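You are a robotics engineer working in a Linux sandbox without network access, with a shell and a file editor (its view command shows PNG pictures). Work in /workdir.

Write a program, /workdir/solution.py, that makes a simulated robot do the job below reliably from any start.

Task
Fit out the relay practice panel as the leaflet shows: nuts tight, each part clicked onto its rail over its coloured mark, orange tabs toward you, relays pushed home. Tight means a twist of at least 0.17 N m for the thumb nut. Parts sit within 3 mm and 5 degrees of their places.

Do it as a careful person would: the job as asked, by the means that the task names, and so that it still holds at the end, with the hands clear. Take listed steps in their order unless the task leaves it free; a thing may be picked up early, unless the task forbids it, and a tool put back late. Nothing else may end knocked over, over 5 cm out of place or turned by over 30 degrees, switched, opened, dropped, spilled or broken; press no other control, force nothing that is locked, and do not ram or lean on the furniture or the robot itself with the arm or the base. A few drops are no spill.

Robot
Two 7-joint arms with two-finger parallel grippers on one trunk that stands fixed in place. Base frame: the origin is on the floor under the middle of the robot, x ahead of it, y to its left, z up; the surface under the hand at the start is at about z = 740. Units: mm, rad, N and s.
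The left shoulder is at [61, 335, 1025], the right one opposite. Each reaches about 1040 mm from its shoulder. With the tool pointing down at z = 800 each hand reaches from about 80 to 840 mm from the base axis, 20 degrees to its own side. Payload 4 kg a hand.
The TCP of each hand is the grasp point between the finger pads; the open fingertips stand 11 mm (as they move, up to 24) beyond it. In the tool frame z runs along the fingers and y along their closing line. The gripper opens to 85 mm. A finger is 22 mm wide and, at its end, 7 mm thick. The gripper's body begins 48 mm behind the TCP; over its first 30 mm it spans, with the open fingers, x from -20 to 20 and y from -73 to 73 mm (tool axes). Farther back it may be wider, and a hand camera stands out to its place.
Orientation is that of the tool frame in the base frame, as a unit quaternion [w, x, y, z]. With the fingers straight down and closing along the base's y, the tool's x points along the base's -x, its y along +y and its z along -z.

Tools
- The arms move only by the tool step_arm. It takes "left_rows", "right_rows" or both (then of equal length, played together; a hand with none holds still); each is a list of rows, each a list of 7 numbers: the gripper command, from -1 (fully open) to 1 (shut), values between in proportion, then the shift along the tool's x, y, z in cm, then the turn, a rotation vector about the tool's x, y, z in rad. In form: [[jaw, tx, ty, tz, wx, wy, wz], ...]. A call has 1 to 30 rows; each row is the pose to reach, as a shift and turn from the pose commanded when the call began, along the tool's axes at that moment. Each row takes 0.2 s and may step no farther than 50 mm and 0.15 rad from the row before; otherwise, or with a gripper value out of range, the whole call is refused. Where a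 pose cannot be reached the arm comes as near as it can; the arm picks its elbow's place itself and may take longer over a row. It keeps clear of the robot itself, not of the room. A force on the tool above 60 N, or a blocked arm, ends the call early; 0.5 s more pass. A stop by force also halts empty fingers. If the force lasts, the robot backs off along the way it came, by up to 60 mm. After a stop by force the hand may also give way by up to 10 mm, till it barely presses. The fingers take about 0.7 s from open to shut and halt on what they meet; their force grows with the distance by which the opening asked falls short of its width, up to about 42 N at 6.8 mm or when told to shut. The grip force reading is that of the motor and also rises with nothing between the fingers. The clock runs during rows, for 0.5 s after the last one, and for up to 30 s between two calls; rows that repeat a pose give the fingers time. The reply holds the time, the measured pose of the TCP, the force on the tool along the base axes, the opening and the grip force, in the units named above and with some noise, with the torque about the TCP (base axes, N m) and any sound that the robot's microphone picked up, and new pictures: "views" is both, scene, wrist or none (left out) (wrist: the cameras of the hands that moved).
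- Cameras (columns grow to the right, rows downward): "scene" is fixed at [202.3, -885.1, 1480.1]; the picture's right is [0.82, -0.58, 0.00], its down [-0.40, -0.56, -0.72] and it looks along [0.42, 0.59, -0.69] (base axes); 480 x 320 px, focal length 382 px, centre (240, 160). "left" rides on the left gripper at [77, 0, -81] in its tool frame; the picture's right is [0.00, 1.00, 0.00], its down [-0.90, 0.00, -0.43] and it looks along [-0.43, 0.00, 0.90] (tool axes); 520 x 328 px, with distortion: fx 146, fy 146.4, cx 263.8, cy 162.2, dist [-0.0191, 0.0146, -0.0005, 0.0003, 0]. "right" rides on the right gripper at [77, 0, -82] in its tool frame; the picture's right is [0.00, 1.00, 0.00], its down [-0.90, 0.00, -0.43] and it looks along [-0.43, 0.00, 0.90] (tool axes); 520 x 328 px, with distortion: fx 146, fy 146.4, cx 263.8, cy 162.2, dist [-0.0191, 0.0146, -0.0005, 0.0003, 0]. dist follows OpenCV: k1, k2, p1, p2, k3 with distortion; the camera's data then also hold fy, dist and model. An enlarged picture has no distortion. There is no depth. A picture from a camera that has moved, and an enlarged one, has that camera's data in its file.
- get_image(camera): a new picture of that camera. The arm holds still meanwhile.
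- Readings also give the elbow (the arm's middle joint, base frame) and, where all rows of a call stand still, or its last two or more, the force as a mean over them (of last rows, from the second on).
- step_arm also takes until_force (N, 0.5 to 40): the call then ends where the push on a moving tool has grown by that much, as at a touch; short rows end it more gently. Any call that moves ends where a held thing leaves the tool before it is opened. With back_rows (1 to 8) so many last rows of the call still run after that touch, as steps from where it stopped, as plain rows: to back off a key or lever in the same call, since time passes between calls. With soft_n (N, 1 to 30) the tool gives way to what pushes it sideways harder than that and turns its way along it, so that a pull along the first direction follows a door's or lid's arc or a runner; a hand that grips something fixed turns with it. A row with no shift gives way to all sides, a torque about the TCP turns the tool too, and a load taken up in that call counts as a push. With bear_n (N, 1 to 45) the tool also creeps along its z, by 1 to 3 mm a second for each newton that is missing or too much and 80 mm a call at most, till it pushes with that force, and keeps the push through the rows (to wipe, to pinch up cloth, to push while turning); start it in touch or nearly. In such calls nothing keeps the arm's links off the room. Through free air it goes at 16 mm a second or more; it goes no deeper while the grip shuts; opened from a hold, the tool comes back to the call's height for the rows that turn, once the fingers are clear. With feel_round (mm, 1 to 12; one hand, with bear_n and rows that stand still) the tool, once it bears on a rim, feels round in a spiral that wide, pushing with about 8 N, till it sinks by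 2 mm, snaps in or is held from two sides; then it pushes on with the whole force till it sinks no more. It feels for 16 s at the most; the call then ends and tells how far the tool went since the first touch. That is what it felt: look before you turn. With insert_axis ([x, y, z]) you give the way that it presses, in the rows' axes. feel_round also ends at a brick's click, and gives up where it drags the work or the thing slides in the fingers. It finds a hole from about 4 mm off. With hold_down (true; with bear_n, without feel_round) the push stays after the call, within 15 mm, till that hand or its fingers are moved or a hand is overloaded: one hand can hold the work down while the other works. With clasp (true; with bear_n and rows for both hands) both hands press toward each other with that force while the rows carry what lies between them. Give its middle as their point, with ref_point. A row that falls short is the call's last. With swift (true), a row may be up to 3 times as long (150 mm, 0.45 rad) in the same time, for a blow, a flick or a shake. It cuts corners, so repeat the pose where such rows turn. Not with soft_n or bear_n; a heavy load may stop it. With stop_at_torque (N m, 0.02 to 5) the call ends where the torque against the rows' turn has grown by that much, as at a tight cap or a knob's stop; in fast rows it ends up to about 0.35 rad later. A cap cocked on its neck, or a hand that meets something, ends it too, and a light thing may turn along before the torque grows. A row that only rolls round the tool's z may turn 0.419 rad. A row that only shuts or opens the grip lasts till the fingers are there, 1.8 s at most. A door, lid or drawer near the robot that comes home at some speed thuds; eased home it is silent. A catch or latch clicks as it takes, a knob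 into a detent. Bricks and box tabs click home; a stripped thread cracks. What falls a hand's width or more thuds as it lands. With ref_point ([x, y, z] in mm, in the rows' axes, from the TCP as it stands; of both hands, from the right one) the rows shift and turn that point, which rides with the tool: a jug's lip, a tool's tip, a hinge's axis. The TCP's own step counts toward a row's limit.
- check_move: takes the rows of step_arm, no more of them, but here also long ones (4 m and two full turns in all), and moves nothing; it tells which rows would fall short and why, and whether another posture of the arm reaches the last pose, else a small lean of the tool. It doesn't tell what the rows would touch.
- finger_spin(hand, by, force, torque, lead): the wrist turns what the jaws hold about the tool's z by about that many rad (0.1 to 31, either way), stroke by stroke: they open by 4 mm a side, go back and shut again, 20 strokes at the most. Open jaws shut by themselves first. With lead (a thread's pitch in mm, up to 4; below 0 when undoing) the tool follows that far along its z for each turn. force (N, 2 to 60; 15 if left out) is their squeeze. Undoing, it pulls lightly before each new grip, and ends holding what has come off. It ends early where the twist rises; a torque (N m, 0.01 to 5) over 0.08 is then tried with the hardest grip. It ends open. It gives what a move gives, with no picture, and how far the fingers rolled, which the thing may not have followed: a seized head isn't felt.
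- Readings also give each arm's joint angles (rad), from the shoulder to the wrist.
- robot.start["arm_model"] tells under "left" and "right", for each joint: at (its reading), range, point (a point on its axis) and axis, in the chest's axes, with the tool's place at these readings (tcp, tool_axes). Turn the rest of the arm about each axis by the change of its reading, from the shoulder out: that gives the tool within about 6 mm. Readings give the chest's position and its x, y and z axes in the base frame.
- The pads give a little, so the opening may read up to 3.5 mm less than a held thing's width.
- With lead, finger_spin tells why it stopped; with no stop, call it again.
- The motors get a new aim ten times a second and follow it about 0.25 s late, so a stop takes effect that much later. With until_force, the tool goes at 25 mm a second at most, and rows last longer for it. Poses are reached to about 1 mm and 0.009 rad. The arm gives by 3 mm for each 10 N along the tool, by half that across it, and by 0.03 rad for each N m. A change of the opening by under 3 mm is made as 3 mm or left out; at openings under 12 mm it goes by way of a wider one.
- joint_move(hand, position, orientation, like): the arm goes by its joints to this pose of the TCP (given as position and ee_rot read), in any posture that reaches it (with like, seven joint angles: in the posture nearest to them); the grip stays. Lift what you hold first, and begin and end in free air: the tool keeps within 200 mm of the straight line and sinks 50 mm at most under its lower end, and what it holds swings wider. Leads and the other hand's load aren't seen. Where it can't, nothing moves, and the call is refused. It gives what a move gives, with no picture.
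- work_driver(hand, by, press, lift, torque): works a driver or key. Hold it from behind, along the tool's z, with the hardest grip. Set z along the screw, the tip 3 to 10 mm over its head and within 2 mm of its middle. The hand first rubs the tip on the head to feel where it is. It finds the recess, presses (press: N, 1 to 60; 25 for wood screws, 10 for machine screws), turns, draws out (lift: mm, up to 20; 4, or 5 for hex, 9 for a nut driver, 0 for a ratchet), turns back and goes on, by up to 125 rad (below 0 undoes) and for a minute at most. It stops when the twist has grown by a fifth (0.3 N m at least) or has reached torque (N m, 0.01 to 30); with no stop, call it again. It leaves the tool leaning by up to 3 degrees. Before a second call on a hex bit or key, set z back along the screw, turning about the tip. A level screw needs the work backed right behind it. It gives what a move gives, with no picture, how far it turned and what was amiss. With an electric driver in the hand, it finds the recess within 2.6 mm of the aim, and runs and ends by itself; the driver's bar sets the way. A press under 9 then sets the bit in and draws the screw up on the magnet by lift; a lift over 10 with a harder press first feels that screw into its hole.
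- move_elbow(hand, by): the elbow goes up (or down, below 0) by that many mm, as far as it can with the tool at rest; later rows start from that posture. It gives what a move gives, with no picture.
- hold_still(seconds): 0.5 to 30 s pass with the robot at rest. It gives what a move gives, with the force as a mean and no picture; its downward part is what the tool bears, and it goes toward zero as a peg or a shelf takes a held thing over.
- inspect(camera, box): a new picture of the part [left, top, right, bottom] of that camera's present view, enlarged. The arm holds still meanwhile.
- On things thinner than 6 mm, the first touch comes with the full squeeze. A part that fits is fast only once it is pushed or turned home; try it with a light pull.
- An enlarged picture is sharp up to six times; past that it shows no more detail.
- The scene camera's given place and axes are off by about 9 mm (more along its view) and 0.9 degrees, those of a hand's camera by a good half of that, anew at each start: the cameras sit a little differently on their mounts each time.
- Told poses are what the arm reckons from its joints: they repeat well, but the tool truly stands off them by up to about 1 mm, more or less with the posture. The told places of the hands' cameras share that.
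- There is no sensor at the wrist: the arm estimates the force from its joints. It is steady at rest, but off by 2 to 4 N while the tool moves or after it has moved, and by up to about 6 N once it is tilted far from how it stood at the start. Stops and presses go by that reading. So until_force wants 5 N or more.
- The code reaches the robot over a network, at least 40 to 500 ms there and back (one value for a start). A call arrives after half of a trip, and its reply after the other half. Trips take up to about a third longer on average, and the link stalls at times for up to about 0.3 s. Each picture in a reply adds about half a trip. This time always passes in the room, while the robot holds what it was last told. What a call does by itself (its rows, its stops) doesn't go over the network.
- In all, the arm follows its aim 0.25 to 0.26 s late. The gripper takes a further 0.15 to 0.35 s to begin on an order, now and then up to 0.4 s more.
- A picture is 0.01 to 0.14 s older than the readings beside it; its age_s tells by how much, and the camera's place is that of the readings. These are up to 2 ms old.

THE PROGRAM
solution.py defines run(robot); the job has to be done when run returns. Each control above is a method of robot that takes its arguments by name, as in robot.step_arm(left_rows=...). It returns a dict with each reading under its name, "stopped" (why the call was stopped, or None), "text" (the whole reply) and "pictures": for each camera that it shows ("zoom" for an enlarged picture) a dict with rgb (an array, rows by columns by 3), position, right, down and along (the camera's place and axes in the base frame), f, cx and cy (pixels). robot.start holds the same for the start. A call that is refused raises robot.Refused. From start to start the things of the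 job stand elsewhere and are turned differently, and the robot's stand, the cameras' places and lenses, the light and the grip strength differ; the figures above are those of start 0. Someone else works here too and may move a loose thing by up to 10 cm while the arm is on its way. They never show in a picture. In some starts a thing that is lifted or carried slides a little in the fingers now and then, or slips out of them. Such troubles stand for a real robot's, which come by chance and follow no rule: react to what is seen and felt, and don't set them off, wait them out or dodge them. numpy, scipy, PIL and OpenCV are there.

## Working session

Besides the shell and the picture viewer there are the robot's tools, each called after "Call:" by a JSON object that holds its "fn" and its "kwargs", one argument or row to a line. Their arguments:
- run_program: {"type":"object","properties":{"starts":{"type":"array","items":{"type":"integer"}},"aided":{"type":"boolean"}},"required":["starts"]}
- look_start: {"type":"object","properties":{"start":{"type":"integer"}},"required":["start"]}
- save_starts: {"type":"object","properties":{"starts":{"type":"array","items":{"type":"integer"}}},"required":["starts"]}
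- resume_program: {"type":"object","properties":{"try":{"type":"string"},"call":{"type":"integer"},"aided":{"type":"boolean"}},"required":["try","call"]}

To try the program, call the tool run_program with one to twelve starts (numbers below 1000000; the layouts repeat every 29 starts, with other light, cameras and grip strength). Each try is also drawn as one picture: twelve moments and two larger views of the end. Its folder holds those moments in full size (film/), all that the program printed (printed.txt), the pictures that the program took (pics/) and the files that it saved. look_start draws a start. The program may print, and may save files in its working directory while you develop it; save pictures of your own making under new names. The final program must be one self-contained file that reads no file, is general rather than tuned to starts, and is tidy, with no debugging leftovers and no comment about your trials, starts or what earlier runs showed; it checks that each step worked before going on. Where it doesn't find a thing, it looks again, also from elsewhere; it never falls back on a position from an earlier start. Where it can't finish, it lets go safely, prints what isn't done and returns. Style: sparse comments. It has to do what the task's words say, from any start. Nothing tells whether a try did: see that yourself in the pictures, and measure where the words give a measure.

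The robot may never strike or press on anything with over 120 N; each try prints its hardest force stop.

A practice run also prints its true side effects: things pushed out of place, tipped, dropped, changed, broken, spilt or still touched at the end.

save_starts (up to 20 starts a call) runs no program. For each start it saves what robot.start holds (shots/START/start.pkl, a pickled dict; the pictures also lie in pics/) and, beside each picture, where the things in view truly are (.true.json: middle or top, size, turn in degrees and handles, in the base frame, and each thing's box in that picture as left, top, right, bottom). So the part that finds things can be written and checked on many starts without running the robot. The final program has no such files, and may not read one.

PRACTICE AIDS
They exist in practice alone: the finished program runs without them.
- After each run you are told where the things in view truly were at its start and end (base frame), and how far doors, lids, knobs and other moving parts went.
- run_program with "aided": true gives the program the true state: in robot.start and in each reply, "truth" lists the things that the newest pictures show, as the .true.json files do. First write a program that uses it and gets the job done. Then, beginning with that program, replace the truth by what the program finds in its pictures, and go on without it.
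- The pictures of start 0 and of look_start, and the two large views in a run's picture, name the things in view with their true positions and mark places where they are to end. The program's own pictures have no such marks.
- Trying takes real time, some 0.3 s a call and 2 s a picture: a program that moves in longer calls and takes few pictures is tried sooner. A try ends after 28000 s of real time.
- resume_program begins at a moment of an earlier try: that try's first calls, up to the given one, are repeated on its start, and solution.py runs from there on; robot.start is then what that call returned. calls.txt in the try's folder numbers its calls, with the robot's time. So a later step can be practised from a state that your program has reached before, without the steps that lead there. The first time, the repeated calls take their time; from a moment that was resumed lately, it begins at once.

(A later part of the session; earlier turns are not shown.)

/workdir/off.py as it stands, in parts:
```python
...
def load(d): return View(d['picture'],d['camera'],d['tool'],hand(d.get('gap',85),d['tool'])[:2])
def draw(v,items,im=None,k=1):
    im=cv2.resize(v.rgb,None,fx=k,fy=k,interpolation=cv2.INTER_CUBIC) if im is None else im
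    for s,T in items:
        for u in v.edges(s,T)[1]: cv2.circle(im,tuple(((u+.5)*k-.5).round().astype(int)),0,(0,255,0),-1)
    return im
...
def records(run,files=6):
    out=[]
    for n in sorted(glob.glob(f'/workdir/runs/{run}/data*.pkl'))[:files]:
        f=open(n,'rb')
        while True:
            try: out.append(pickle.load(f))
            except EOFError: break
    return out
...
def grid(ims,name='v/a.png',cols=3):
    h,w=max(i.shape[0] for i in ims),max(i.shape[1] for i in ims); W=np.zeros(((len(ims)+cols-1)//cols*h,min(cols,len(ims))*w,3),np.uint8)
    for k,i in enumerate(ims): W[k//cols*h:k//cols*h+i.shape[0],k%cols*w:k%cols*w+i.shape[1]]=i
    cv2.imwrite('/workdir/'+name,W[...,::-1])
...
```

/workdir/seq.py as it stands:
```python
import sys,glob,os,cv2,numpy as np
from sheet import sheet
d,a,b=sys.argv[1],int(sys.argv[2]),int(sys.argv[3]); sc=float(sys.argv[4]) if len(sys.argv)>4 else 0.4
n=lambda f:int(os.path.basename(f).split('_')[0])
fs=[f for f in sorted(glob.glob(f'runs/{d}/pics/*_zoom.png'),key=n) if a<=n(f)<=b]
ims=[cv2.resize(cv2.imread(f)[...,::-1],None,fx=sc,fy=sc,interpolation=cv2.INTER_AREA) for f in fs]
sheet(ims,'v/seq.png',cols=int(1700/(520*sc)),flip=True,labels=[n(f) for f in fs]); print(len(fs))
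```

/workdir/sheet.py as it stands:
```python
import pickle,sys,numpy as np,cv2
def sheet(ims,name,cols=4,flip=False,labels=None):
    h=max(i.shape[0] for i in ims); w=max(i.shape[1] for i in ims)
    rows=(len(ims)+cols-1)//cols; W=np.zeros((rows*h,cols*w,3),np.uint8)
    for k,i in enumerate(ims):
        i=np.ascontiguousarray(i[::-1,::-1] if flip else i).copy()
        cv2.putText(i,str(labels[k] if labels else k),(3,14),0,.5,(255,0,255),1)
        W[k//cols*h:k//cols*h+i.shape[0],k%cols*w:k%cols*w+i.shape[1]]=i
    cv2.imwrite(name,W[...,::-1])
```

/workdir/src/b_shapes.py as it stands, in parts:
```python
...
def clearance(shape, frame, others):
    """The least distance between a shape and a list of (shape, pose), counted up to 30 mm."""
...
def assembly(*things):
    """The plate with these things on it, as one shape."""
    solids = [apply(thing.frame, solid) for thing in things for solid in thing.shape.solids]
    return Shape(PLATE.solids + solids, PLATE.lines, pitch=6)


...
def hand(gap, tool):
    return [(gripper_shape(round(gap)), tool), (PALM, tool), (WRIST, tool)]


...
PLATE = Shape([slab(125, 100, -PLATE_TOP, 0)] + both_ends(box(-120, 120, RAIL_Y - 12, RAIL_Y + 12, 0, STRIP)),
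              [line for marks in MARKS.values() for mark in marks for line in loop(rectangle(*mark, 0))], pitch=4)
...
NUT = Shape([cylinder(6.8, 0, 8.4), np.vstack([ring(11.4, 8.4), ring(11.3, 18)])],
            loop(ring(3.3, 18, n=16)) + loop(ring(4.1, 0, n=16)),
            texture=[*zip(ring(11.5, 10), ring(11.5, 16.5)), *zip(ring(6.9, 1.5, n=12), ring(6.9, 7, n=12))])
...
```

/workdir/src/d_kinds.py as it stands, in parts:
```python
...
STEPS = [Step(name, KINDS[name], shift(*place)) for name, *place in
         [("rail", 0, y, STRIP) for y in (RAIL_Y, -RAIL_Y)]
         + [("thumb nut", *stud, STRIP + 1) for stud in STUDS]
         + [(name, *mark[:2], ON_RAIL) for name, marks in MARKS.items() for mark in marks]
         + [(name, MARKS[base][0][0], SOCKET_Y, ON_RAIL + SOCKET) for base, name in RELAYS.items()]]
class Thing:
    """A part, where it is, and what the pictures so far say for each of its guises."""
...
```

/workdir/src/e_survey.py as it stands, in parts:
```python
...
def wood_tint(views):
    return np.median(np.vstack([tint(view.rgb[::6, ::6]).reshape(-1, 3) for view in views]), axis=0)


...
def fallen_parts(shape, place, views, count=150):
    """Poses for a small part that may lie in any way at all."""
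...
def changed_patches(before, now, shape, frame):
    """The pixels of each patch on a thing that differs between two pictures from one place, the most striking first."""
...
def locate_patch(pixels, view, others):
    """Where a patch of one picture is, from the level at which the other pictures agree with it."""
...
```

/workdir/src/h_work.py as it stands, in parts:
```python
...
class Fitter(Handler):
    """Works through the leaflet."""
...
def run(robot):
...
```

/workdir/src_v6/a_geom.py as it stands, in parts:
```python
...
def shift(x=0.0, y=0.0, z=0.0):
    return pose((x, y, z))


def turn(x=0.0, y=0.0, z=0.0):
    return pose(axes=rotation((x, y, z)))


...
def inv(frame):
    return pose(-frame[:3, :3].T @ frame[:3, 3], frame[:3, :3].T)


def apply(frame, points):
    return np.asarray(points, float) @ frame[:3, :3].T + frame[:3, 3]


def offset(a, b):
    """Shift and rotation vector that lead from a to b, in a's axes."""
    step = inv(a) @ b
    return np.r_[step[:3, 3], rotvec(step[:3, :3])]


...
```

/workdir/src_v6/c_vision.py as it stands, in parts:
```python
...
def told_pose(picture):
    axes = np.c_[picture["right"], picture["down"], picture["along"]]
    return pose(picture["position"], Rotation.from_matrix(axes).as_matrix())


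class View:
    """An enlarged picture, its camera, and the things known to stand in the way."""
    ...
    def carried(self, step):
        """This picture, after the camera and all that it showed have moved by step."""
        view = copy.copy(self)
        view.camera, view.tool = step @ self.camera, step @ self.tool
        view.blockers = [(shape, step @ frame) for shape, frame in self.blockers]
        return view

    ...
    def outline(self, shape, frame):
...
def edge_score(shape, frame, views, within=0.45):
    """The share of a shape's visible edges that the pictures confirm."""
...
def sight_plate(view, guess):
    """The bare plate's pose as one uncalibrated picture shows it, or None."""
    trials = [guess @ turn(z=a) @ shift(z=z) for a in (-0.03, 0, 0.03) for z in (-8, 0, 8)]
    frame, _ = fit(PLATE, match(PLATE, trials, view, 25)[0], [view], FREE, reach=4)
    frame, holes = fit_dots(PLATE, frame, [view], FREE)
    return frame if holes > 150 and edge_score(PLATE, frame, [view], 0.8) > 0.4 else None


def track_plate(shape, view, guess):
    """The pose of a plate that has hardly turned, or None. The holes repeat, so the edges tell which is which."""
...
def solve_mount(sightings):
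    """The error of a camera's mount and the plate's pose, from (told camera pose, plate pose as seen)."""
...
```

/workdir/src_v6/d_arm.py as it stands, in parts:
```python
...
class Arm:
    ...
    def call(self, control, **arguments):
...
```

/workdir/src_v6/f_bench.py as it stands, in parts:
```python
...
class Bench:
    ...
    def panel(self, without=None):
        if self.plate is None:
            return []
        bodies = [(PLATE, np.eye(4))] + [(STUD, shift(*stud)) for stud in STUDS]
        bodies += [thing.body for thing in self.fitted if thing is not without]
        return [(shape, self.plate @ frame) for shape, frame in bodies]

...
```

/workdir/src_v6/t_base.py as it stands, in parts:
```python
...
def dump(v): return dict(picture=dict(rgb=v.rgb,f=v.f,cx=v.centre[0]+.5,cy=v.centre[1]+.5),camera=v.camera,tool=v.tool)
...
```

```bash
cd /workdir; cat src/c_vision.py; sed -n '1,95p' src/e_survey.py
```

```text
# ---------------------------------------------------------------- pictures

def sample(image, pixels):
    pixels = np.asarray(pixels, np.float32)
    grid = pixels if pixels.ndim == 3 else pixels[None]
    values = cv2.remap(image, grid, None, cv2.INTER_LINEAR)
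    return values if pixels.ndim == 3 else values[0]


def gradients(image):
    smooth = cv2.GaussianBlur(image.astype(np.float32), (0, 0), 0.7)
    return [cv2.Sobel(smooth, cv2.CV_32F, 1 - k, k, scale=1 / 8) for k in (0, 1)]


def tint(rgb):
    """Log red over green, log blue over green, and log green."""
    red, green, blue = np.moveaxis(np.log(np.asarray(rgb, np.float32) + 8), -1, 0)
    return np.stack([red - green, blue - green, green], -1)


def told_pose(picture):
    axes = np.c_[picture["right"], picture["down"], picture["along"]]
    return pose(picture["position"], Rotation.from_matrix(axes).as_matrix())


class View:
    """An enlarged picture, its camera, and the things known to stand in the way."""

    def __init__(self, picture, camera, tool, blockers, wood=0.0):
        self.rgb = picture["rgb"]
        self.f = picture["f"]
        self.centre = np.array([picture["cx"], picture["cy"]]) - 0.5
        self.size = np.array(self.rgb.shape[1::-1])
        self.camera, self.tool, self.blockers = camera, tool, list(blockers)
        self.wood = wood

    @functools.lru_cache(6)
    def gradients(self):
        return gradients(self.rgb)

    def odd(self):
        """Where the picture shows something other than bare wood."""
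        tints = tint(cv2.GaussianBlur(self.rgb, (0, 0), 1.2)) - self.wood
        slope = np.hypot(*(cv2.Sobel(tints[..., 2], -1, 1 - k, k, scale=1 / 8) for k in (0, 1)))
        slope *= min(2.0, self.scale(self.ground(self.size / 2, TABLE)))
        around = cv2.resize(tint(cv2.medianBlur(self.rgb[::8, ::8].copy(), 25)), self.rgb.shape[1::-1]) - self.wood
        pale = ((tints - around) @ np.float32([(-1, 1, 0.6), (-1, 1, 0)]).T > (0.2, 0.09)).all(2)
        odd = (np.hypot(1.3 * tints[..., 0], tints[..., 1]) > 0.17) | (slope > 0.07) | pale
        return cv2.morphologyEx(odd.astype(np.uint8), cv2.MORPH_CLOSE, np.ones((5, 5)))

    def colour(self, mask):
        """The tint within a mask, against that of the table."""
        bare = self.rgb[::4, ::4][self.odd[::4, ::4] == 0]
        table = np.median(tint(bare), axis=0) if len(bare) > 300 else self.wood
        return np.median(tint(self.rgb[mask > 0]), axis=0) - table if mask.any() else np.zeros(3)

    def carried(self, step):
        """This picture, after the camera and all that it showed have moved by step."""
        view = copy.copy(self)
        view.camera, view.tool = step @ self.camera, step @ self.tool
        view.blockers = [(shape, step @ frame) for shape, frame in self.blockers]
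        return view

    def project(self, points):
        local = apply(inv(self.camera), points)
        return self.f * local[..., :2] / np.maximum(local[..., 2:], 1) + self.centre

    def ground(self, pixels, z):
        flat = (np.asarray(pixels, float) - self.centre) / self.f
        rays = flat @ self.camera[:3, :2].T + self.camera[:3, 2]
        return self.camera[:3, 3] + rays * (z - self.camera[2, 3]) / np.minimum(rays[..., 2:], -1e-3)

    def flatten(self, points, z):
        """Where points appear on the level z."""
        eye = self.camera[:3, 3]
        return (eye + (points - eye) * (z - eye[2]) / (points[..., 2:] - eye[2]))[..., :2]

    def covers(self, pixels):
        return ((pixels > 2) & (pixels < self.size - 3)).all(axis=-1)

    def scale(self, point):
        """Pixels for each mm at that point."""
        return self.f / max(apply(inv(self.camera), point)[2], 20)

    def shows(self, points):
        seen = self.covers(self.project(points))
        for shape, frame in self.blockers:
            back = inv(frame)
            seen[seen] = ~shape.hides(apply(back, self.camera[:3, 3]), apply(back, points[seen]), grow=0.5)
        return seen

    def shows_on(self, shape, frame, points):
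        seen = ~shape.hides(apply(inv(frame), self.camera[:3, 3]), points)
        seen[seen] = self.shows(apply(frame, points[seen]))
        return seen

    def edges(self, shape, frame):
        """The visible edge points of a shape: place, pixel and normal in the picture."""
        seen = self.shows_on(shape, frame, shape.points)
        places = apply(frame, shape.points[seen])
        pixels = self.project(places)
        run = unit(self.project(apply(frame, (shape.points + shape.tangents)[seen])) - pixels)
        return places, pixels, run[:, ::-1] * (1, -1)

    def nearest_edges(self, pixels, normals, reach):
        """Distance along each normal to the likeliest edge, and its weight."""
        steps = np.arange(-np.ceil(reach) - 1, np.ceil(reach) + 2)
        probes = pixels[:, None] + steps[:, None] * normals[:, None]
        gx, gy = (sample(g, probes) for g in self.gradients())
        nx, ny = normals[:, 0, None, None], normals[:, 1, None, None]
        across = np.linalg.norm(gx * nx + gy * ny, axis=2)
        sharp = np.maximum(across - 1.5 * np.linalg.norm(gx * ny - gy * nx, axis=2), 0)[:, 1:-1]
        left, mid, right = across[:, :-2], across[:, 1:-1], across[:, 2:]
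        weight = ((mid >= left) & (mid > right)) * sharp ** 2 / (sharp ** 2 + 25)
        where = steps[1:-1] + 0.5 * (left - right) / np.minimum(left + right - 2 * mid, -1e-6)
        best = np.argmax(weight * sharp ** 0.2 * np.exp(-(steps[1:-1] / reach) ** 2), axis=1)
        rows = np.arange(len(pixels))
        return np.clip(where[rows, best], steps[0], steps[-1]), weight[rows, best]

    def outline(self, shape, frame):
        mask = np.zeros(self.rgb.shape[:2], np.uint8)
        for solid in shape.solids:
            corners = apply(frame, solid)
            depths = apply(inv(self.camera), corners)[:, 2] - 5
            cuts = [(a * far - b * near) / (far - near) for a, near in zip(corners, depths) if near <= 0
                    for b, far in zip(corners, depths) if far > 0]
            if depths.max() > 0:
                corners = np.vstack([corners[depths > 0], *cuts])
                cv2.fillConvexPoly(mask, cv2.convexHull(self.project(corners).round().astype(np.int32)), 1)
        return mask


def edge_score(shape, frame, views, within=0.45):
    """The share of a shape's visible edges that the pictures confirm."""
    votes = []
    for view in views:
        _, pixels, normals = view.edges(shape, frame)
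        if len(pixels):
            slack = max(1.0, within * view.scale(frame[:3, 3]))
            miss, weight = view.nearest_edges(pixels, normals, slack)
            votes.extend(weight * np.exp(-(miss / slack) ** 4))
    return np.sum(votes) / max(len(votes), 25)


ON_TABLE = (20, 20, 0.01, 1e-4, 1e-4, 0.5)
NEAR_LEVEL = (20, 20, 1, 0.003, 0.003, 0.2)
FREE = (20, 20, 20, 0.2, 0.2, 0.2)


def best_of(scored):
    return max(scored, key=lambda item: item[1])


def fit(shape, guess, views, spread=ON_TABLE, axes=np.eye(3), reach=3.0):
    """Moves a shape onto the edges in the pictures. spread: how freely it shifts and turns in axes."""
    pivot = pose(apply(guess, shape.middle), axes)
    frame, total = guess, np.zeros(6)
    prior = np.diag(1 / np.square(spread))
    for span in np.geomspace(reach, 0.4, 7):
        rows, misses, weights, limits = [], [], [], []
        for view in views:
            places, pixels, normals = view.edges(shape, frame)
            if len(places) < 5:
                continue
            limit = max(1.5, span * view.scale(pivot[:3, 3]))
            miss, weight = view.nearest_edges(pixels, normals, limit)
            push = np.stack([((view.project(places + 0.1 * a) - pixels) * normals).sum(1) * 10 for a in axes.T], 1)
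            rows.append(np.c_[push, np.cross(apply(inv(pivot), places), push)])
            misses.append(miss)
            weights.append(weight)
            limits.append(np.full(len(miss), limit))
        if not rows:
            return guess, 0.0
        rows, misses, weights, limits = map(np.concatenate, (rows, misses, weights, limits))
        step = np.zeros(6)
        for soft in (1.0, 0.5, 0.35, 0.35):
            weighted = rows.T * weights / (1 + ((misses - rows @ step) / (soft * limits)) ** 2) ** 2
            step = np.linalg.solve(weighted @ rows + prior, weighted @ misses - prior @ total)
        total += step
        frame = pivot @ nudge(total) @ inv(pivot) @ guess
    return frame, edge_score(shape, frame, views)


def fit_in_hand(shape, guess, view):
    """The pose of a part between the pads, where it may have slid. One picture tells small changes of depth poorly."""
    axes, middle = view.tool[:3, :3], apply(guess, shape.middle)
    ray = unit(middle - view.camera[:3, 3])
    roll = 0.2 if shape is RAIL else 1e-4

    def refit(frame):
        for reach in (1.8, 0.8):
            frame, score = fit(shape, frame, [view], (20, 20, 20, 1e-4, 0.2, roll), axes, reach)
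        return frame, score

    if shape is RAIL:
        guess = guess @ shift(x=max((0, -25, 25), key=lambda x: refit(guess @ shift(x=x))[1] - 0.04 * bool(x)))
    best, score = refit(guess)
    if score < 0.72:
        trials = [pose(middle + aside * np.cross(ray, axes[:, 1]) + depth * ray, rotation(pitch * axes[:, 1]))
                  @ pose(-middle) @ guess
                  for aside in range(-10, 11, 2) for depth in (-7, 0, 7) for pitch in (-0.16, -0.08, 0, 0.08, 0.16)]
        trials.sort(key=lambda frame: -edge_score(shape, frame, [view], 1.0))
        slid, slid_score = best_of(map(refit, trials[:5]))
        if slid_score > score + 0.04:
            best, score = slid, slid_score
    kept, kept_score = fit(shape, guess, [view], (20, 20, 0.003, 1e-4, 1e-4, roll), axes, 1.5)
    deeper = (apply(best, shape.middle) - apply(kept, shape.middle)) @ ray
    unsure = shape is CLEAR_RELAY and abs(deeper) < 4 and score < kept_score + 0.2
    return (kept, kept_score) if unsure or score < kept_score + 0.04 else (best, score)


def edge_field(view, middle, half, cell):
    """Edges seen from above on a grid round middle, as vectors at twice the angle of their normal."""
    steps = (np.arange(4 * half + 2) - 2 * half - 0.5) * cell / 2
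    pixels = view.project(middle + np.dstack(np.broadcast_arrays(steps[None], steps[:, None], 0)))
    gx, gy = gradients(sample(view.rgb, pixels))
    field = np.dstack([(gx * gx - gy * gy).sum(2), 2 * (gx * gy).sum(2)])
    field /= np.linalg.norm(field, axis=2, keepdims=True) + 50
    field *= cv2.erode(view.covers(pixels).astype(np.uint8), np.ones((5, 5)))[..., None]
    return cv2.resize(cv2.GaussianBlur(field, (0, 0), 1.6), (2 * half + 1,) * 2, interpolation=cv2.INTER_AREA)


def match(shape, frames, view, radius, keep=3, finest=1.0):
    """Slides each trial pose level by up to radius; returns those that lie best on the edges."""
    middle = apply(frames[0], shape.middle)
    middle[2] = (middle[2] + 2 * apply(frames[0], shape.corners)[:, 2].max()) / 3
    cell = np.clip(shape.radius / 28, finest, 2.7)
    slide, half = int(radius / cell) + 1, int(1.4 * shape.radius / cell) + 3
    field = np.moveaxis(edge_field(view, middle, half + slide, cell), 2, 0).copy()
    windows = np.lib.stride_tricks.sliding_window_view(field, (2 * slide + 1,) * 2, axis=(1, 2))
    step = 1 + len(shape.points) // 300
    points, tangents = (np.vstack(both)[::step] for both in zip((shape.points, shape.tangents), shape.texture))
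    found = []
    for frame in frames:
        seen = ~shape.hides(apply(inv(frame), view.camera[:3, 3]), points)
        flat = view.flatten(apply(frame, points[seen]), middle[2])
        run = unit(view.flatten(apply(frame, (points + tangents)[seen]), middle[2]) - flat)
        u, v = np.clip(((flat - middle[:2]) / cell + half).round().astype(int), 0, 2 * half).T
        once = np.unique(u * 1000 + v, return_index=True)[1]
        template = np.array([run[:, 1] ** 2 - run[:, 0] ** 2, -2 * run[:, 0] * run[:, 1]], np.float32)
        _, score, _, place = cv2.minMaxLoc(np.tensordot(template[:, once], windows[:, v[once], u[once]]))
        found.append((score / (len(once) + 1), shift(*(np.array(place) - slide) * cell) @ frame))
    best = []
    for _, frame in sorted(found, key=lambda item: -item[0]):
        if len(best) < keep and all(apart(frame, other)[1] > 0.3 or apart(frame, other)[0] > 12 for other in best):
            best.append(frame)
    return best


def all_headings(shape, rest, place, level, count=0):
    """A shape that rests as given on a level, with its middle over place, turned every way."""
    middle = apply(rest, shape.middle)
    lying = shift(-middle[0], -middle[1], -apply(rest, shape.corners)[:, 2].min()) @ rest
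    count = count or 4 * int(min(20, shape.radius / 3))
    return [shift(place[0], place[1], level) @ turn(z=2 * PI * k / count) @ lying for k in range(count)]


def fit_dots(shape, guess, views, spread):
    """Refines the plate's pose on its perforation; also returns how many holes agree."""
    seen = []
    for view in views:
        scale = view.scale(view.ground(view.size / 2, guess[2, 3]))
        size = 2 * int(1.5 * scale) + 3
        dark = cv2.morphologyEx(view.rgb.astype(np.float32).mean(2), cv2.MORPH_BLACKHAT, np.ones((size, size)))
        dark = cv2.GaussianBlur(dark, (0, 0), max(1.0, 0.55 * scale))
        v, u = np.array(np.nonzero(((dark == cv2.dilate(dark, np.ones((5, 5)))) & (dark > 12))[1:-1, 1:-1])) + 1
        peaks = np.c_[u, v].astype(float)
        for axis, (a, b) in enumerate(((dark[v, u - 1], dark[v, u + 1]), (dark[v - 1, u], dark[v + 1, u]))):
            peaks[:, axis] += 0.5 * (a - b) / np.minimum(a + b - 2 * dark[v, u], -1e-6)
        dots = DOTS[~shape.hides(apply(inv(guess), view.camera[:3, 3]), DOTS + (0, 0, 0.1))]
        dots = dots[view.shows(apply(guess, dots))]
        if len(peaks) and len(dots):
            seen.append((view, scale, dots, cKDTree(peaks)))
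    six, count = np.zeros(6), 0
    for limit in (1.6, 0.7, 0.3):
        pairs = []
        for view, scale, dots, tree in seen:
            gap, index = tree.query(view.project(apply(guess @ nudge(six), dots)))
            pairs.append((view, dots[gap < limit * scale], tree.data[index[gap < limit * scale]]))
        count = sum(len(dots) for _, dots, _ in pairs)
        if count < 12:
            return guess, 0

        def misses(x):
            off = [(view.project(apply(guess @ nudge(x), dots)) - peaks).ravel() for view, dots, peaks in pairs]
            off = np.concatenate(off)
            return np.r_[off / (1 + (off / 0.5) ** 2) ** 0.25, 0.3 * x / spread]

        six = least_squares(misses, six, x_scale=[1, 1, 1, 0.01, 0.01, 0.01]).x
    return guess @ nudge(six), count


def search_plate(shape, view, places, radius):
    trials = [frame @ way for place in places for way in (np.eye(4), turn(z=PI))
              for frame in match(shape, all_headings(PLATE, np.eye(4), place, TABLE), view, radius, keep=2)]
    trials.sort(key=lambda frame: -edge_score(shape, frame, [view], 3))
    return best_of(fit(shape, frame, [view], (20, 20, 5, 0.01, 0.01, 0.2), reach=5) for frame in trials[:4])


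def sight_plate(view, guess):
    """The bare plate's pose as one uncalibrated picture shows it, or None."""
    trials = [guess @ turn(z=a) @ shift(z=z) for a in (-0.03, 0, 0.03) for z in (-8, 0, 8)]
    frame, _ = fit(PLATE, match(PLATE, trials, view, 25)[0], [view], FREE, reach=4)
    frame, holes = fit_dots(PLATE, frame, [view], FREE)
    return frame if holes > 150 and edge_score(PLATE, frame, [view], 0.8) > 0.4 else None


def track_plate(shape, view, guess):
    """The pose of a plate that has hardly turned, or None. The holes repeat, so the edges tell which is which."""
    seen = view.shows_on(shape, guess, shape.points)
    edges = copy.copy(PLATE)
    edges.points, edges.tangents = shape.points[seen], shape.tangents[seen]
    by_edges = best_of(fit(edges, trial, [view], reach=5) for trial in [guess] + match(edges, [guess], view, 110))[0]
    trials = [guess, by_edges] if apart(guess, by_edges)[0] < 7 else [by_edges]
    frame, holes = best_of(fit_dots(shape, trial, [view], NEAR_LEVEL) for trial in trials)
    if holes > 60:
        trials = [frame @ shift(x * DOT_PITCH, y * DOT_PITCH) for x in (0, -1, 1) for y in (0, -1, 1)]
    else:
        trials = [fit(edges, trial, [view], NEAR_LEVEL, reach=1.5)[0] for trial in trials]
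    frame, score = best_of((trial, edge_score(edges, trial, [view], 0.8)) for trial in trials)
    return frame if score > (0.28 if holes > 60 else 0.42) else None


def solve_mount(sightings):
    """The error of a camera's mount and the plate's pose, from (told camera pose, plate pose as seen)."""
    first = sightings[0][1]

    def misses(x):
        return np.concatenate([offset(first @ nudge(x[6:]), camera @ nudge(x[:6]) @ inv(camera) @ plate)
                               * (1, 1, 1, 200, 200, 200) for camera, plate in sightings]
                              + [x[:6] * (0.015, 0.015, 0.015, 8, 8, 8)])

    result = least_squares(misses, np.zeros(12), loss="soft_l1", f_scale=0.3)
    return nudge(result.x[:6]), first @ nudge(result.x[6:]), abs(result.fun[:-6]).max()


# ---------------------------------------------------------------- finding things

CELL = 2.0
MAP_CORNER = np.array([150.0, -860.0])
MAP = MAP_CORNER + CELL * np.dstack(np.mgrid[:460, :860])


def wood_tint(views):
    return np.median(np.vstack([tint(view.rgb[::6, ::6]).reshape(-1, 3) for view in views]), axis=0)


def disc(radius):
    return cv2.getStructuringElement(cv2.MORPH_ELLIPSE, (2 * int(radius / CELL) + 1,) * 2)


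def footprint(items, margin=0.0):
    mask = np.zeros(MAP.shape[:2], np.uint8)
    for shape, frame in items:
        for solid in shape.solids:
            cells = (apply(frame, solid)[:, :2] - MAP_CORNER)[:, ::-1] / CELL
            cv2.fillConvexPoly(mask, cv2.convexHull(cells.round().astype(np.int32)), 1)
    return cv2.dilate(mask, disc(margin)) > 0


def depth_in(mask):
    return CELL * cv2.distanceTransform(mask.astype(np.uint8), cv2.DIST_L2, cv2.DIST_MASK_PRECISE)


def clutter_map(views, known=()):
    """For each cell of the table, the share of pictures that show no bare wood there; nan if none shows it."""
    cells = np.dstack([MAP, np.full(MAP.shape[:2], TABLE + 6)])
    seen, odd = np.zeros((2, *MAP.shape[:2]))
    for view in views:
        hidden = cv2.dilate(sum(view.outline(*blocker) for blocker in view.blockers[:2]), np.ones((25, 25)))
        for body in known:
            hidden |= cv2.dilate(view.outline(*body), np.ones((19, 19) if body[0] is LEAFLET else (7, 7)))
        pixels = np.clip(view.project(cells), -9, 9999)
        shown = view.covers(pixels) & (sample(hidden, pixels) == 0)
        seen += shown
        odd += shown * sample(view.odd, pixels)
    return odd / np.where(seen > 0, seen, np.nan)


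def largest_patch(mask):
    labels, count = ndimage.label(mask)
    if not count:
        raise Trouble("the table is not in view")
    return labels == 1 + np.bincount(labels.ravel())[1:].argmax()


def table_top(clutter):
    """The cells of the table: unlike the tiled floor it has long runs of one colour."""
    top = np.ones(clutter.shape, bool)
    for axis, kernel in ((1, (3, 101)), (0, (101, 3))):
        runs = cv2.morphologyEx((clutter < 0.3).astype(np.uint8), cv2.MORPH_OPEN, np.ones(kernel), borderValue=0)
        span = np.nonzero((largest_patch(clutter < 0.3) & (runs > 0)).any(axis))[0]
        index = np.indices(top.shape)[1 - axis]
        top &= (index >= span[0]) & (index <= span[-1])
    return top


def find_leaflet(mask):
    """The pose of the leaflet's foot: the longest side of the largest patch that faces the robot."""
    patch = largest_patch(cv2.morphologyEx(mask.astype(np.uint8), cv2.MORPH_OPEN, disc(28)))
    hull = ConvexHull(MAP[patch])
    ends = hull.points[hull.simplices]
    outward = hull.equations[(np.linalg.norm(ends[:, 0] - ends[:, 1], axis=1) * -hull.equations[:, 0]).argmax()]
    along = np.array([outward[1], -outward[0]])
    foot = hull.points[hull.points @ outward[:2] + outward[2] > -20] @ along
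    middle = along * (foot.min() + foot.max()) / 2 - outward[:2] * outward[2]
    return shift(*middle, TABLE) @ turn(z=np.arctan2(-outward[1], -outward[0]))


def best_views(views, point, radius, count=2):
    """The pictures that show the surroundings of a point most steeply."""
    rim = ring(radius, 0, n=12) + point

    def merit(view):
        return view.shows(rim).mean() + 0.3 * unit(view.camera[:3, 3] - point)[2]

    return sorted((view for view in views if view.shows(point[None])[0]), key=merit, reverse=True)[:count]


def colour_match(kind, colour, slack=1.0):
    return np.exp(-0.5 * np.sum(((colour - kind.colour) / (slack * kind.colour_spread)) ** 2))


def likeness(kind, frame, views, known=()):
    """How well edges, colour and a bare rim bear out that this thing lies here. Glare only ever brightens."""
    colours, rims = [], []
    for view in views:
        mask = view.outline(kind.shape, frame)
        beyond = cv2.distanceTransform(1 - mask, cv2.DIST_L2, 3) / view.scale(frame[:3, 3])
```

```bash
cd /workdir && export OMP_NUM_THREADS=1 && cat > cl.py <<'E'
from off import *
import os
class Clean:
    def __init__(s,run):
        s.run=run; k=int(run.split('start')[1]); st=pickle.load(open(f'shots/{k}/start.pkl','rb'))
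        class R: start=st
        s.b=Fitter(R); s.arms={a.name:a for a in s.b.arms}
        s.calls=[l.split()[-1] for l in open(f'runs/{run}/calls.txt') if l[0].isdigit()]
        s.nums=sorted(int(os.path.basename(f).split('_')[0]) for f in glob.glob(f'runs/{run}/pics/*_zoom.png'))
        ins=[i for i,c in enumerate(s.calls) if c=='inspect']; s.call=dict(zip(s.nums,ins))
    def view(s,n,name='left',gap=30):
        a=s.arms[name]; f=f'runs/{s.run}/pics/{n:03d}_zoom.json'; p=json.load(open(f)); p['rgb']=cv2.imread(f[:-4]+'png')[...,::-1].copy()
        told=told_pose(p); tool=told@inv(a.mount); return View(p,told@a.mount_error,tool,hand(gap,tool)[:2],a.wood)
    def cal(s,plate):
        c=[n for n in s.nums if s.calls[s.call[n]-1]=='hold_still'][:10]
        for name,ns,w in (('right',c[:5],s.nums[15:30]),('left',c[5:],s.nums[:15])):
            vs=[s.view(n,name,85) for n in ns]; e,plate,m=solve_mount([(v.camera,x) for v in vs if (x:=sight_plate(v,plate)) is not None]); print(m)
            s.arms[name].mount_error=e; s.arms[name].wood=wood_tint([s.view(n,name) for n in w[1:9:3]])
        s.b.plate=plate
E
cat > m1.py <<'E'
from cl import *
c=Clean('031_start60'); c.cal(shift(572,91,760)@turn(z=np.radians(83))); b=c.b
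b.fitted=[Thing(s.kind,s.seat) for s in STEPS[:3]]
b.plate=track_plate(assembly(*b.fitted),c.view(329),b.plate)
before,now=c.view(315),c.view(504)
print(offset(b.plate,track_plate(assembly(*b.fitted),now,b.plate)))
ps=changed_patches(before,now,PLATE,b.plate); print([len(p) for p in ps])
im=now.rgb.copy()
for p in ps: im[p[:,1],p[:,0],1]=0
vs=[c.view(506),c.view(508)]
place=locate_patch(ps[0],now,vs)-7*Z; print(place)
best=[]
for f in fallen_parts(NUT,place,vs+[now]):
    o=now.outline(NUT,f); best.append((edge_score(NUT,f,vs+[now]),o[ps[0][:,1],ps[0][:,0]].sum()/o.sum(),clearance(NUT,f,b.panel()),f))
best.sort(key=lambda x:-x[0])
for x in best[:5]: print(np.array(x[:3]),apply(x[3],NUT.middle),x[3][2,:3])
grid([im]+[draw(v,[(NUT,best[0][3])]) for v in vs]+[c.view(n).rgb for n in (565,567,638)])
E
python3 m1.py; grep -n "^NUT" -A4 src/b_shapes.py; sed -n '1,110p' src/b_shapes.py
```

```text
0.405358552597302
0.4744169365001249
[ 0.44 -0.18  0.22 -0.   -0.   -0.  ]
[7281, 3533, 3120, 264]
[562.22  48.13 754.  ]
[ 0.43  0.08 -1.91] [580.94  22.91 768.86] [ 0.32 -0.95  0.  ]
[ 0.3   0.64 -0.53] [544.34  25.73 770.13] [0.41 0.89 0.19]
[ 0.28  0.87 -9.89] [549.66  26.01 746.22] [-0.14 -0.96  0.25]
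[ 0.28  0.8  -9.92] [548.62  31.29 751.37] [ 0.34 -0.92 -0.2 ]
[ 0.26  0.86 -9.89] [549.45  25.89 746.8 ] [-0.64 -0.73  0.24]
185:NUT = Shape([cylinder(6.8, 0, 8.4), np.vstack([ring(11.4, 8.4), ring(11.3, 18)])],
186-            loop(ring(3.3, 18, n=16)) + loop(ring(4.1, 0, n=16)),
187-            texture=[*zip(ring(11.5, 10), ring(11.5, 16.5)), *zip(ring(6.9, 1.5, n=12), ring(6.9, 7, n=12))])
188-BREAKER = Shape(feet(8.75, 40) + [slab(8.75, 40, FOOT, 49.6), slab(8.75, 22.3, 49.6, 67.8),
189-                                  box(-5.8, 5.8, -15.6, -8.2, 67.8, 76.5)],


# ---------------------------------------------------------------- shapes

def hull_planes(corners):
    return np.unique(ConvexHull(corners).equations.round(5), axis=0)


def hull_edges(corners):
    hull = ConvexHull(corners)
    for face, neighbours in enumerate(hull.neighbors):
        for k, other in enumerate(neighbours):
            if other > face and hull.equations[face, :3] @ hull.equations[other, :3] < 0.94:
                yield corners[np.delete(hull.simplices[face], k)]


def loop(points):
    points = np.array(points, float)
    return list(zip(points, np.roll(points, -1, axis=0)))


def along_lines(lines, pitch):
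    """Points spread along line segments, with their tangents."""
    points, tangents = [np.zeros((0, 3))], [np.zeros((0, 3))]
    for a, b in np.array(lines, float):
        n = max(1, round(np.linalg.norm(b - a) / pitch))
        points.append(a + np.outer((np.arange(n) + 0.5) / n, b - a))
        tangents.append(np.tile(unit(b - a), (n, 1)))
    return np.vstack(points), np.vstack(tangents)


class Shape:
    """A union of convex solids, with points on its edges, on further visible lines and on the run of a fine texture."""

    def __init__(self, solids, lines=(), pitch=2.0, texture=()):
        planes = [hull_planes(solid) for solid in solids]
        self.planes = np.vstack(planes)
        self.firsts = np.cumsum([0] + [len(p) for p in planes[:-1]])
        self.solids, self.lines = solids, list(lines)
        self.corners = np.vstack(solids)
        self.middle = (self.corners.min(0) + self.corners.max(0)) / 2
        self.radius = np.linalg.norm(self.corners - self.middle, axis=1).max()
        points, tangents = along_lines([e for solid in solids for e in hull_edges(solid)], pitch)
        u = unit(np.cross(tangents, (0.31, 0.53, 0.79)))
        v = np.cross(tangents, u)
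        filled = np.mean([self.distance(points + a * u + b * v) < 0 for a, b, _ in ring(0.3, 0, n=36)], axis=0)
        crease = (abs(filled - 0.5) > 0.04) & (filled < 0.95)
        drawn, drawn_tangents = along_lines(lines, pitch)
        self.points = np.vstack([points[crease], drawn])
        self.tangents = np.vstack([tangents[crease], drawn_tangents])
        self.skin = np.vstack([self.corners, points[::2]])
        self.texture = along_lines(texture, pitch)

    def distance(self, points):
        """A lower bound of the distance to the surface; negative inside."""
        heights = points @ self.planes[:, :3].T + self.planes[:, 3]
        return np.maximum.reduceat(heights, self.firsts, axis=1).min(axis=1)

    def hides(self, eye, points, grow=-0.15):
        near = points @ self.planes[:, :3].T + self.planes[:, 3] - grow
        far = self.planes[:, :3] @ eye + self.planes[:, 3] - grow
        cross = near / (near - far + 1e-9)
        enter = np.where(near > 0, np.where(far > 0, 2, cross), 0)
        leave = np.where((near <= 0) & (far > 0), cross, 1)
        return (np.maximum.reduceat(enter, self.firsts, axis=1)
                < np.minimum.reduceat(leave, self.firsts, axis=1)).any(axis=1)


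def clearance(shape, frame, others):
    """The least distance between a shape and a list of (shape, pose), counted up to 30 mm."""
    least = 30.0
    for other, other_frame in others:
        relative = inv(frame) @ other_frame
        if shape.distance(apply(relative, other.middle[None]))[0] < other.radius + least:
            least = min(least, shape.distance(apply(relative, other.skin)).min(),
                        other.distance(apply(inv(relative), shape.skin)).min())
    return least


@functools.lru_cache(1)
def assembly(*things):
    """The plate with these things on it, as one shape."""
    solids = [apply(thing.frame, solid) for thing in things for solid in thing.shape.solids]
    return Shape(PLATE.solids + solids, PLATE.lines, pitch=6)


def room(bodies, obstacles):
    return min(clearance(*body, obstacles) for body in bodies)


def lowest(bodies):
    return min(apply(frame, shape.corners)[:, 2].min() for shape, frame in bodies)


def prism(half_x, profile):
    return np.array([(x, y, z) for x in (-half_x, half_x) for y, z in profile], float)


def slab(half_x, half_y, z0, z1):
    return box(-half_x, half_x, -half_y, half_y, z0, z1)


def cylinder(radius, z0, z1, x=0.0, y=0.0):
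    return np.vstack([ring(radius, z0, x, y), ring(radius, z1, x, y)])


def both_ends(solid):
    return [solid, solid * (1, -1, 1)]
```

View /workdir/v/a.png

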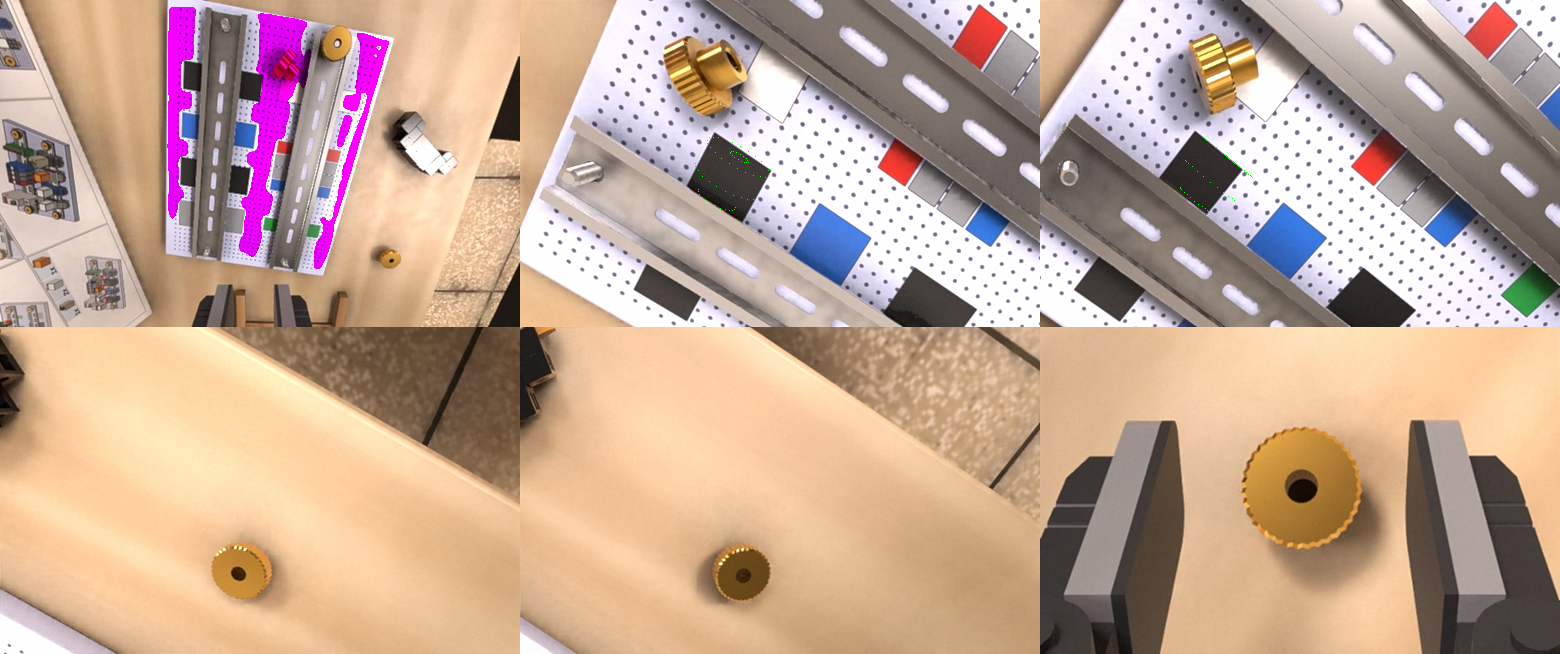

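```bash
cd /workdir && export OMP_NUM_THREADS=1 && cat > m2.py <<'E'
from cl import *
c=Clean('031_start60'); c.cal(shift(572,91,760)@turn(z=np.radians(83))); b=c.b
b.fitted=[Thing(s.kind,s.seat) for s in STEPS[:3]]
P=track_plate(assembly(*b.fitted),c.view(329),b.plate)
pairs=[]
for a,ns in ((315,(343,384,408,454,480,504)),(633,(656,779,860,958,1300,1325))):
    for n in ns:
        A,B=c.view(a),c.view(n)
        PA,PB=(track_plate(assembly(*b.fitted),v,P) for v in (A,B))
        pairs.append((f'60:{a}-{n}',A.carried(PB@inv(PA)),B,'PLATE',PB))
for run in sorted(glob.glob('runs/02[3478]_start*')):
    run=run[5:]
    for t,d in records(run):
        if t=='changes': pairs.append((run+':%d'%d['views'][1]['n'],V(d['views'][0]),V(d['views'][1]),d['shape'],d['frame']))
print(len(pairs))
def raw(v): return dict(picture=dict(rgb=v.rgb,f=v.f,cx=v.centre[0]+.5,cy=v.centre[1]+.5),camera=v.camera,tool=v.tool)
pickle.dump([(n,raw(a),raw(b),s,f) for n,a,b,s,f in pairs],open('v/pairs.pkl','wb'))
grid([c.view(n).rgb for n in (315,504,480,633,656,779)])
E
time python3 m2.py
```

```text
0.405358552597302
0.4744169365001249Traceback (most recent call last):
  File "/workdir/m2.py", line 14, in <module>
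    if t=='changes': pairs.append((run+':%d'%d['views'][1]['n'],V(d['views'][0]),V(d['views'][1]),d['shape'],d['frame']))
                                                                                                  ~^^^^^^^^^
KeyError: 'shape'

real	0m5.382s
user	0m5.051s
sys	0m0.199s
```

View /workdir/v/a.png

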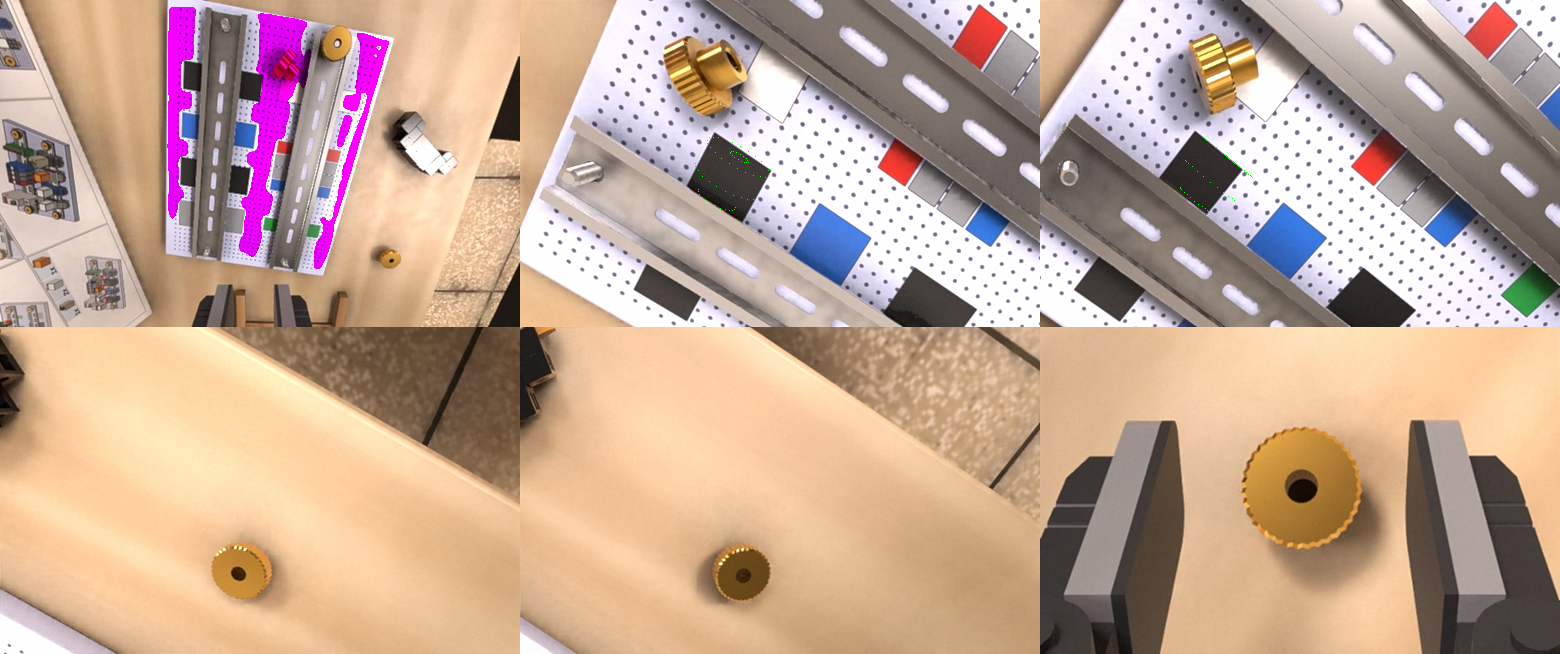

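```bash
cd /workdir && export OMP_NUM_THREADS=1 && sed -i "s/if t=='changes':/if t=='changes' and 'shape' in d:/; s/02\[3478\]/02[3-8]/" m2.py && time python3 m2.py
```

```text
0.405358552597302
0.4744169365001249
35
real	0m8.018s
user	0m5.755s
sys	0m1.667s
```

View /workdir/v/a.png

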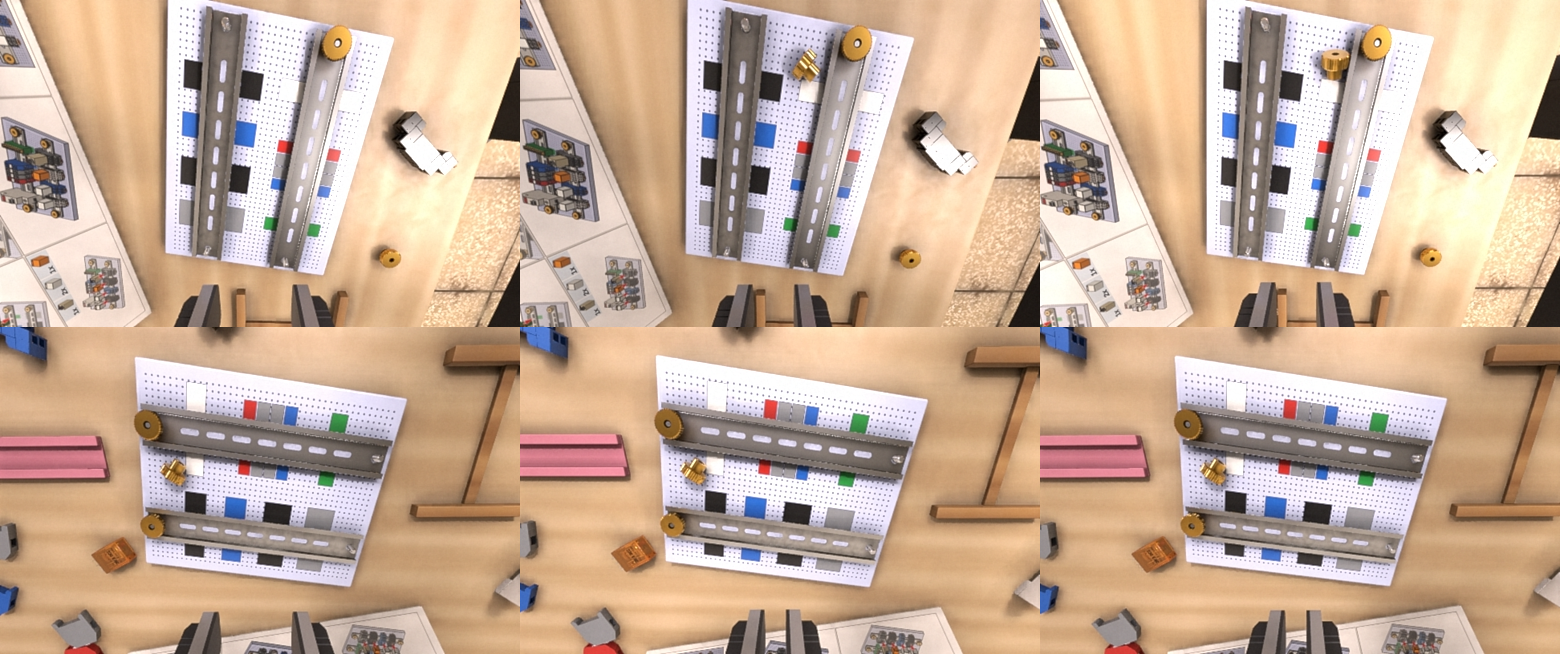

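```bash
cd /workdir && sed -n '345,392p' runs/031_start69/calls.txt | tr '\n' ';'; echo; sed -n '555,585p' runs/031_start95/calls.txt | tr '\n' ';'; python3 seq.py 031_start69 370 480 0.4; cp v/seq.png v/seq1.png; python3 seq.py 031_start95 570 700 0.4; python3 - <<'E'
import cv2,numpy as np
cv2.imwrite('/workdir/v/seq.png',np.vstack([cv2.imread('/workdir/v/seq1.png'),cv2.imread('/workdir/v/seq.png')]))
E
```

```text
345 793.0 s step_arm;346 793.1 s inspect;347 793.3 s inspect;348 794.5 s step_arm;349 795.7 s step_arm;350 797.2 s step_arm;351 808.4 s finger_spin;352 809.3 s step_arm;353 811.1 s step_arm;354 812.5 s step_arm;355 812.6 s inspect;356 819.0 s step_arm;357 822.8 s step_arm;358 822.8 s inspect;359 824.4 s step_arm;360 824.4 s inspect;361 826.6 s step_arm;362 827.6 s step_arm;363 829.1 s step_arm;364 830.3 s step_arm;365 832.3 s step_arm;366 832.3 s inspect;367 833.8 s hold_still;368 834.9 s hold_still;369 835.8 s step_arm;370 837.0 s hold_still;371 838.0 s hold_still;372 839.5 s hold_still;373 840.6 s hold_still;374 842.1 s hold_still;375 843.1 s hold_still;376 844.7 s hold_still;377 845.7 s hold_still;378 849.1 s hold_still;379 850.2 s hold_still;380 853.4 s hold_still;381 854.5 s hold_still;382 861.3 s step_arm;383 861.4 s inspect;384 867.5 s step_arm;385 867.6 s inspect;386 867.7 s inspect;387 868.7 s step_arm;388 870.0 s step_arm;389 871.8 s step_arm;390 873.3 s step_arm;391 874.7 s step_arm;392 876.3 s step_arm;
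555 1658.7 s step_arm;556 1661.3 s step_arm;557 1661.6 s inspect;558 1662.4 s inspect;559 1664.0 s step_arm;560 1665.1 s step_arm;561 1667.0 s step_arm;562 1668.5 s step_arm;563 1670.0 s step_arm;564 1671.4 s step_arm;565 1672.8 s step_arm;566 1674.5 s step_arm;567 1676.5 s step_arm;568 1677.0 s inspect;569 1677.7 s inspect;570 1681.8 s step_arm;571 1683.1 s hold_still;572 1684.5 s hold_still;573 1686.4 s step_arm;574 1687.8 s hold_still;575 1689.1 s hold_still;576 1695.5 s step_arm;577 1695.9 s inspect;578 1700.0 s step_arm;579 1700.5 s inspect;580 1702.3 s step_arm;581 1702.7 s inspect;582 1705.4 s step_arm;583 1706.7 s step_arm;584 1709.0 s step_arm;585 1710.6 s step_arm;25
37
```

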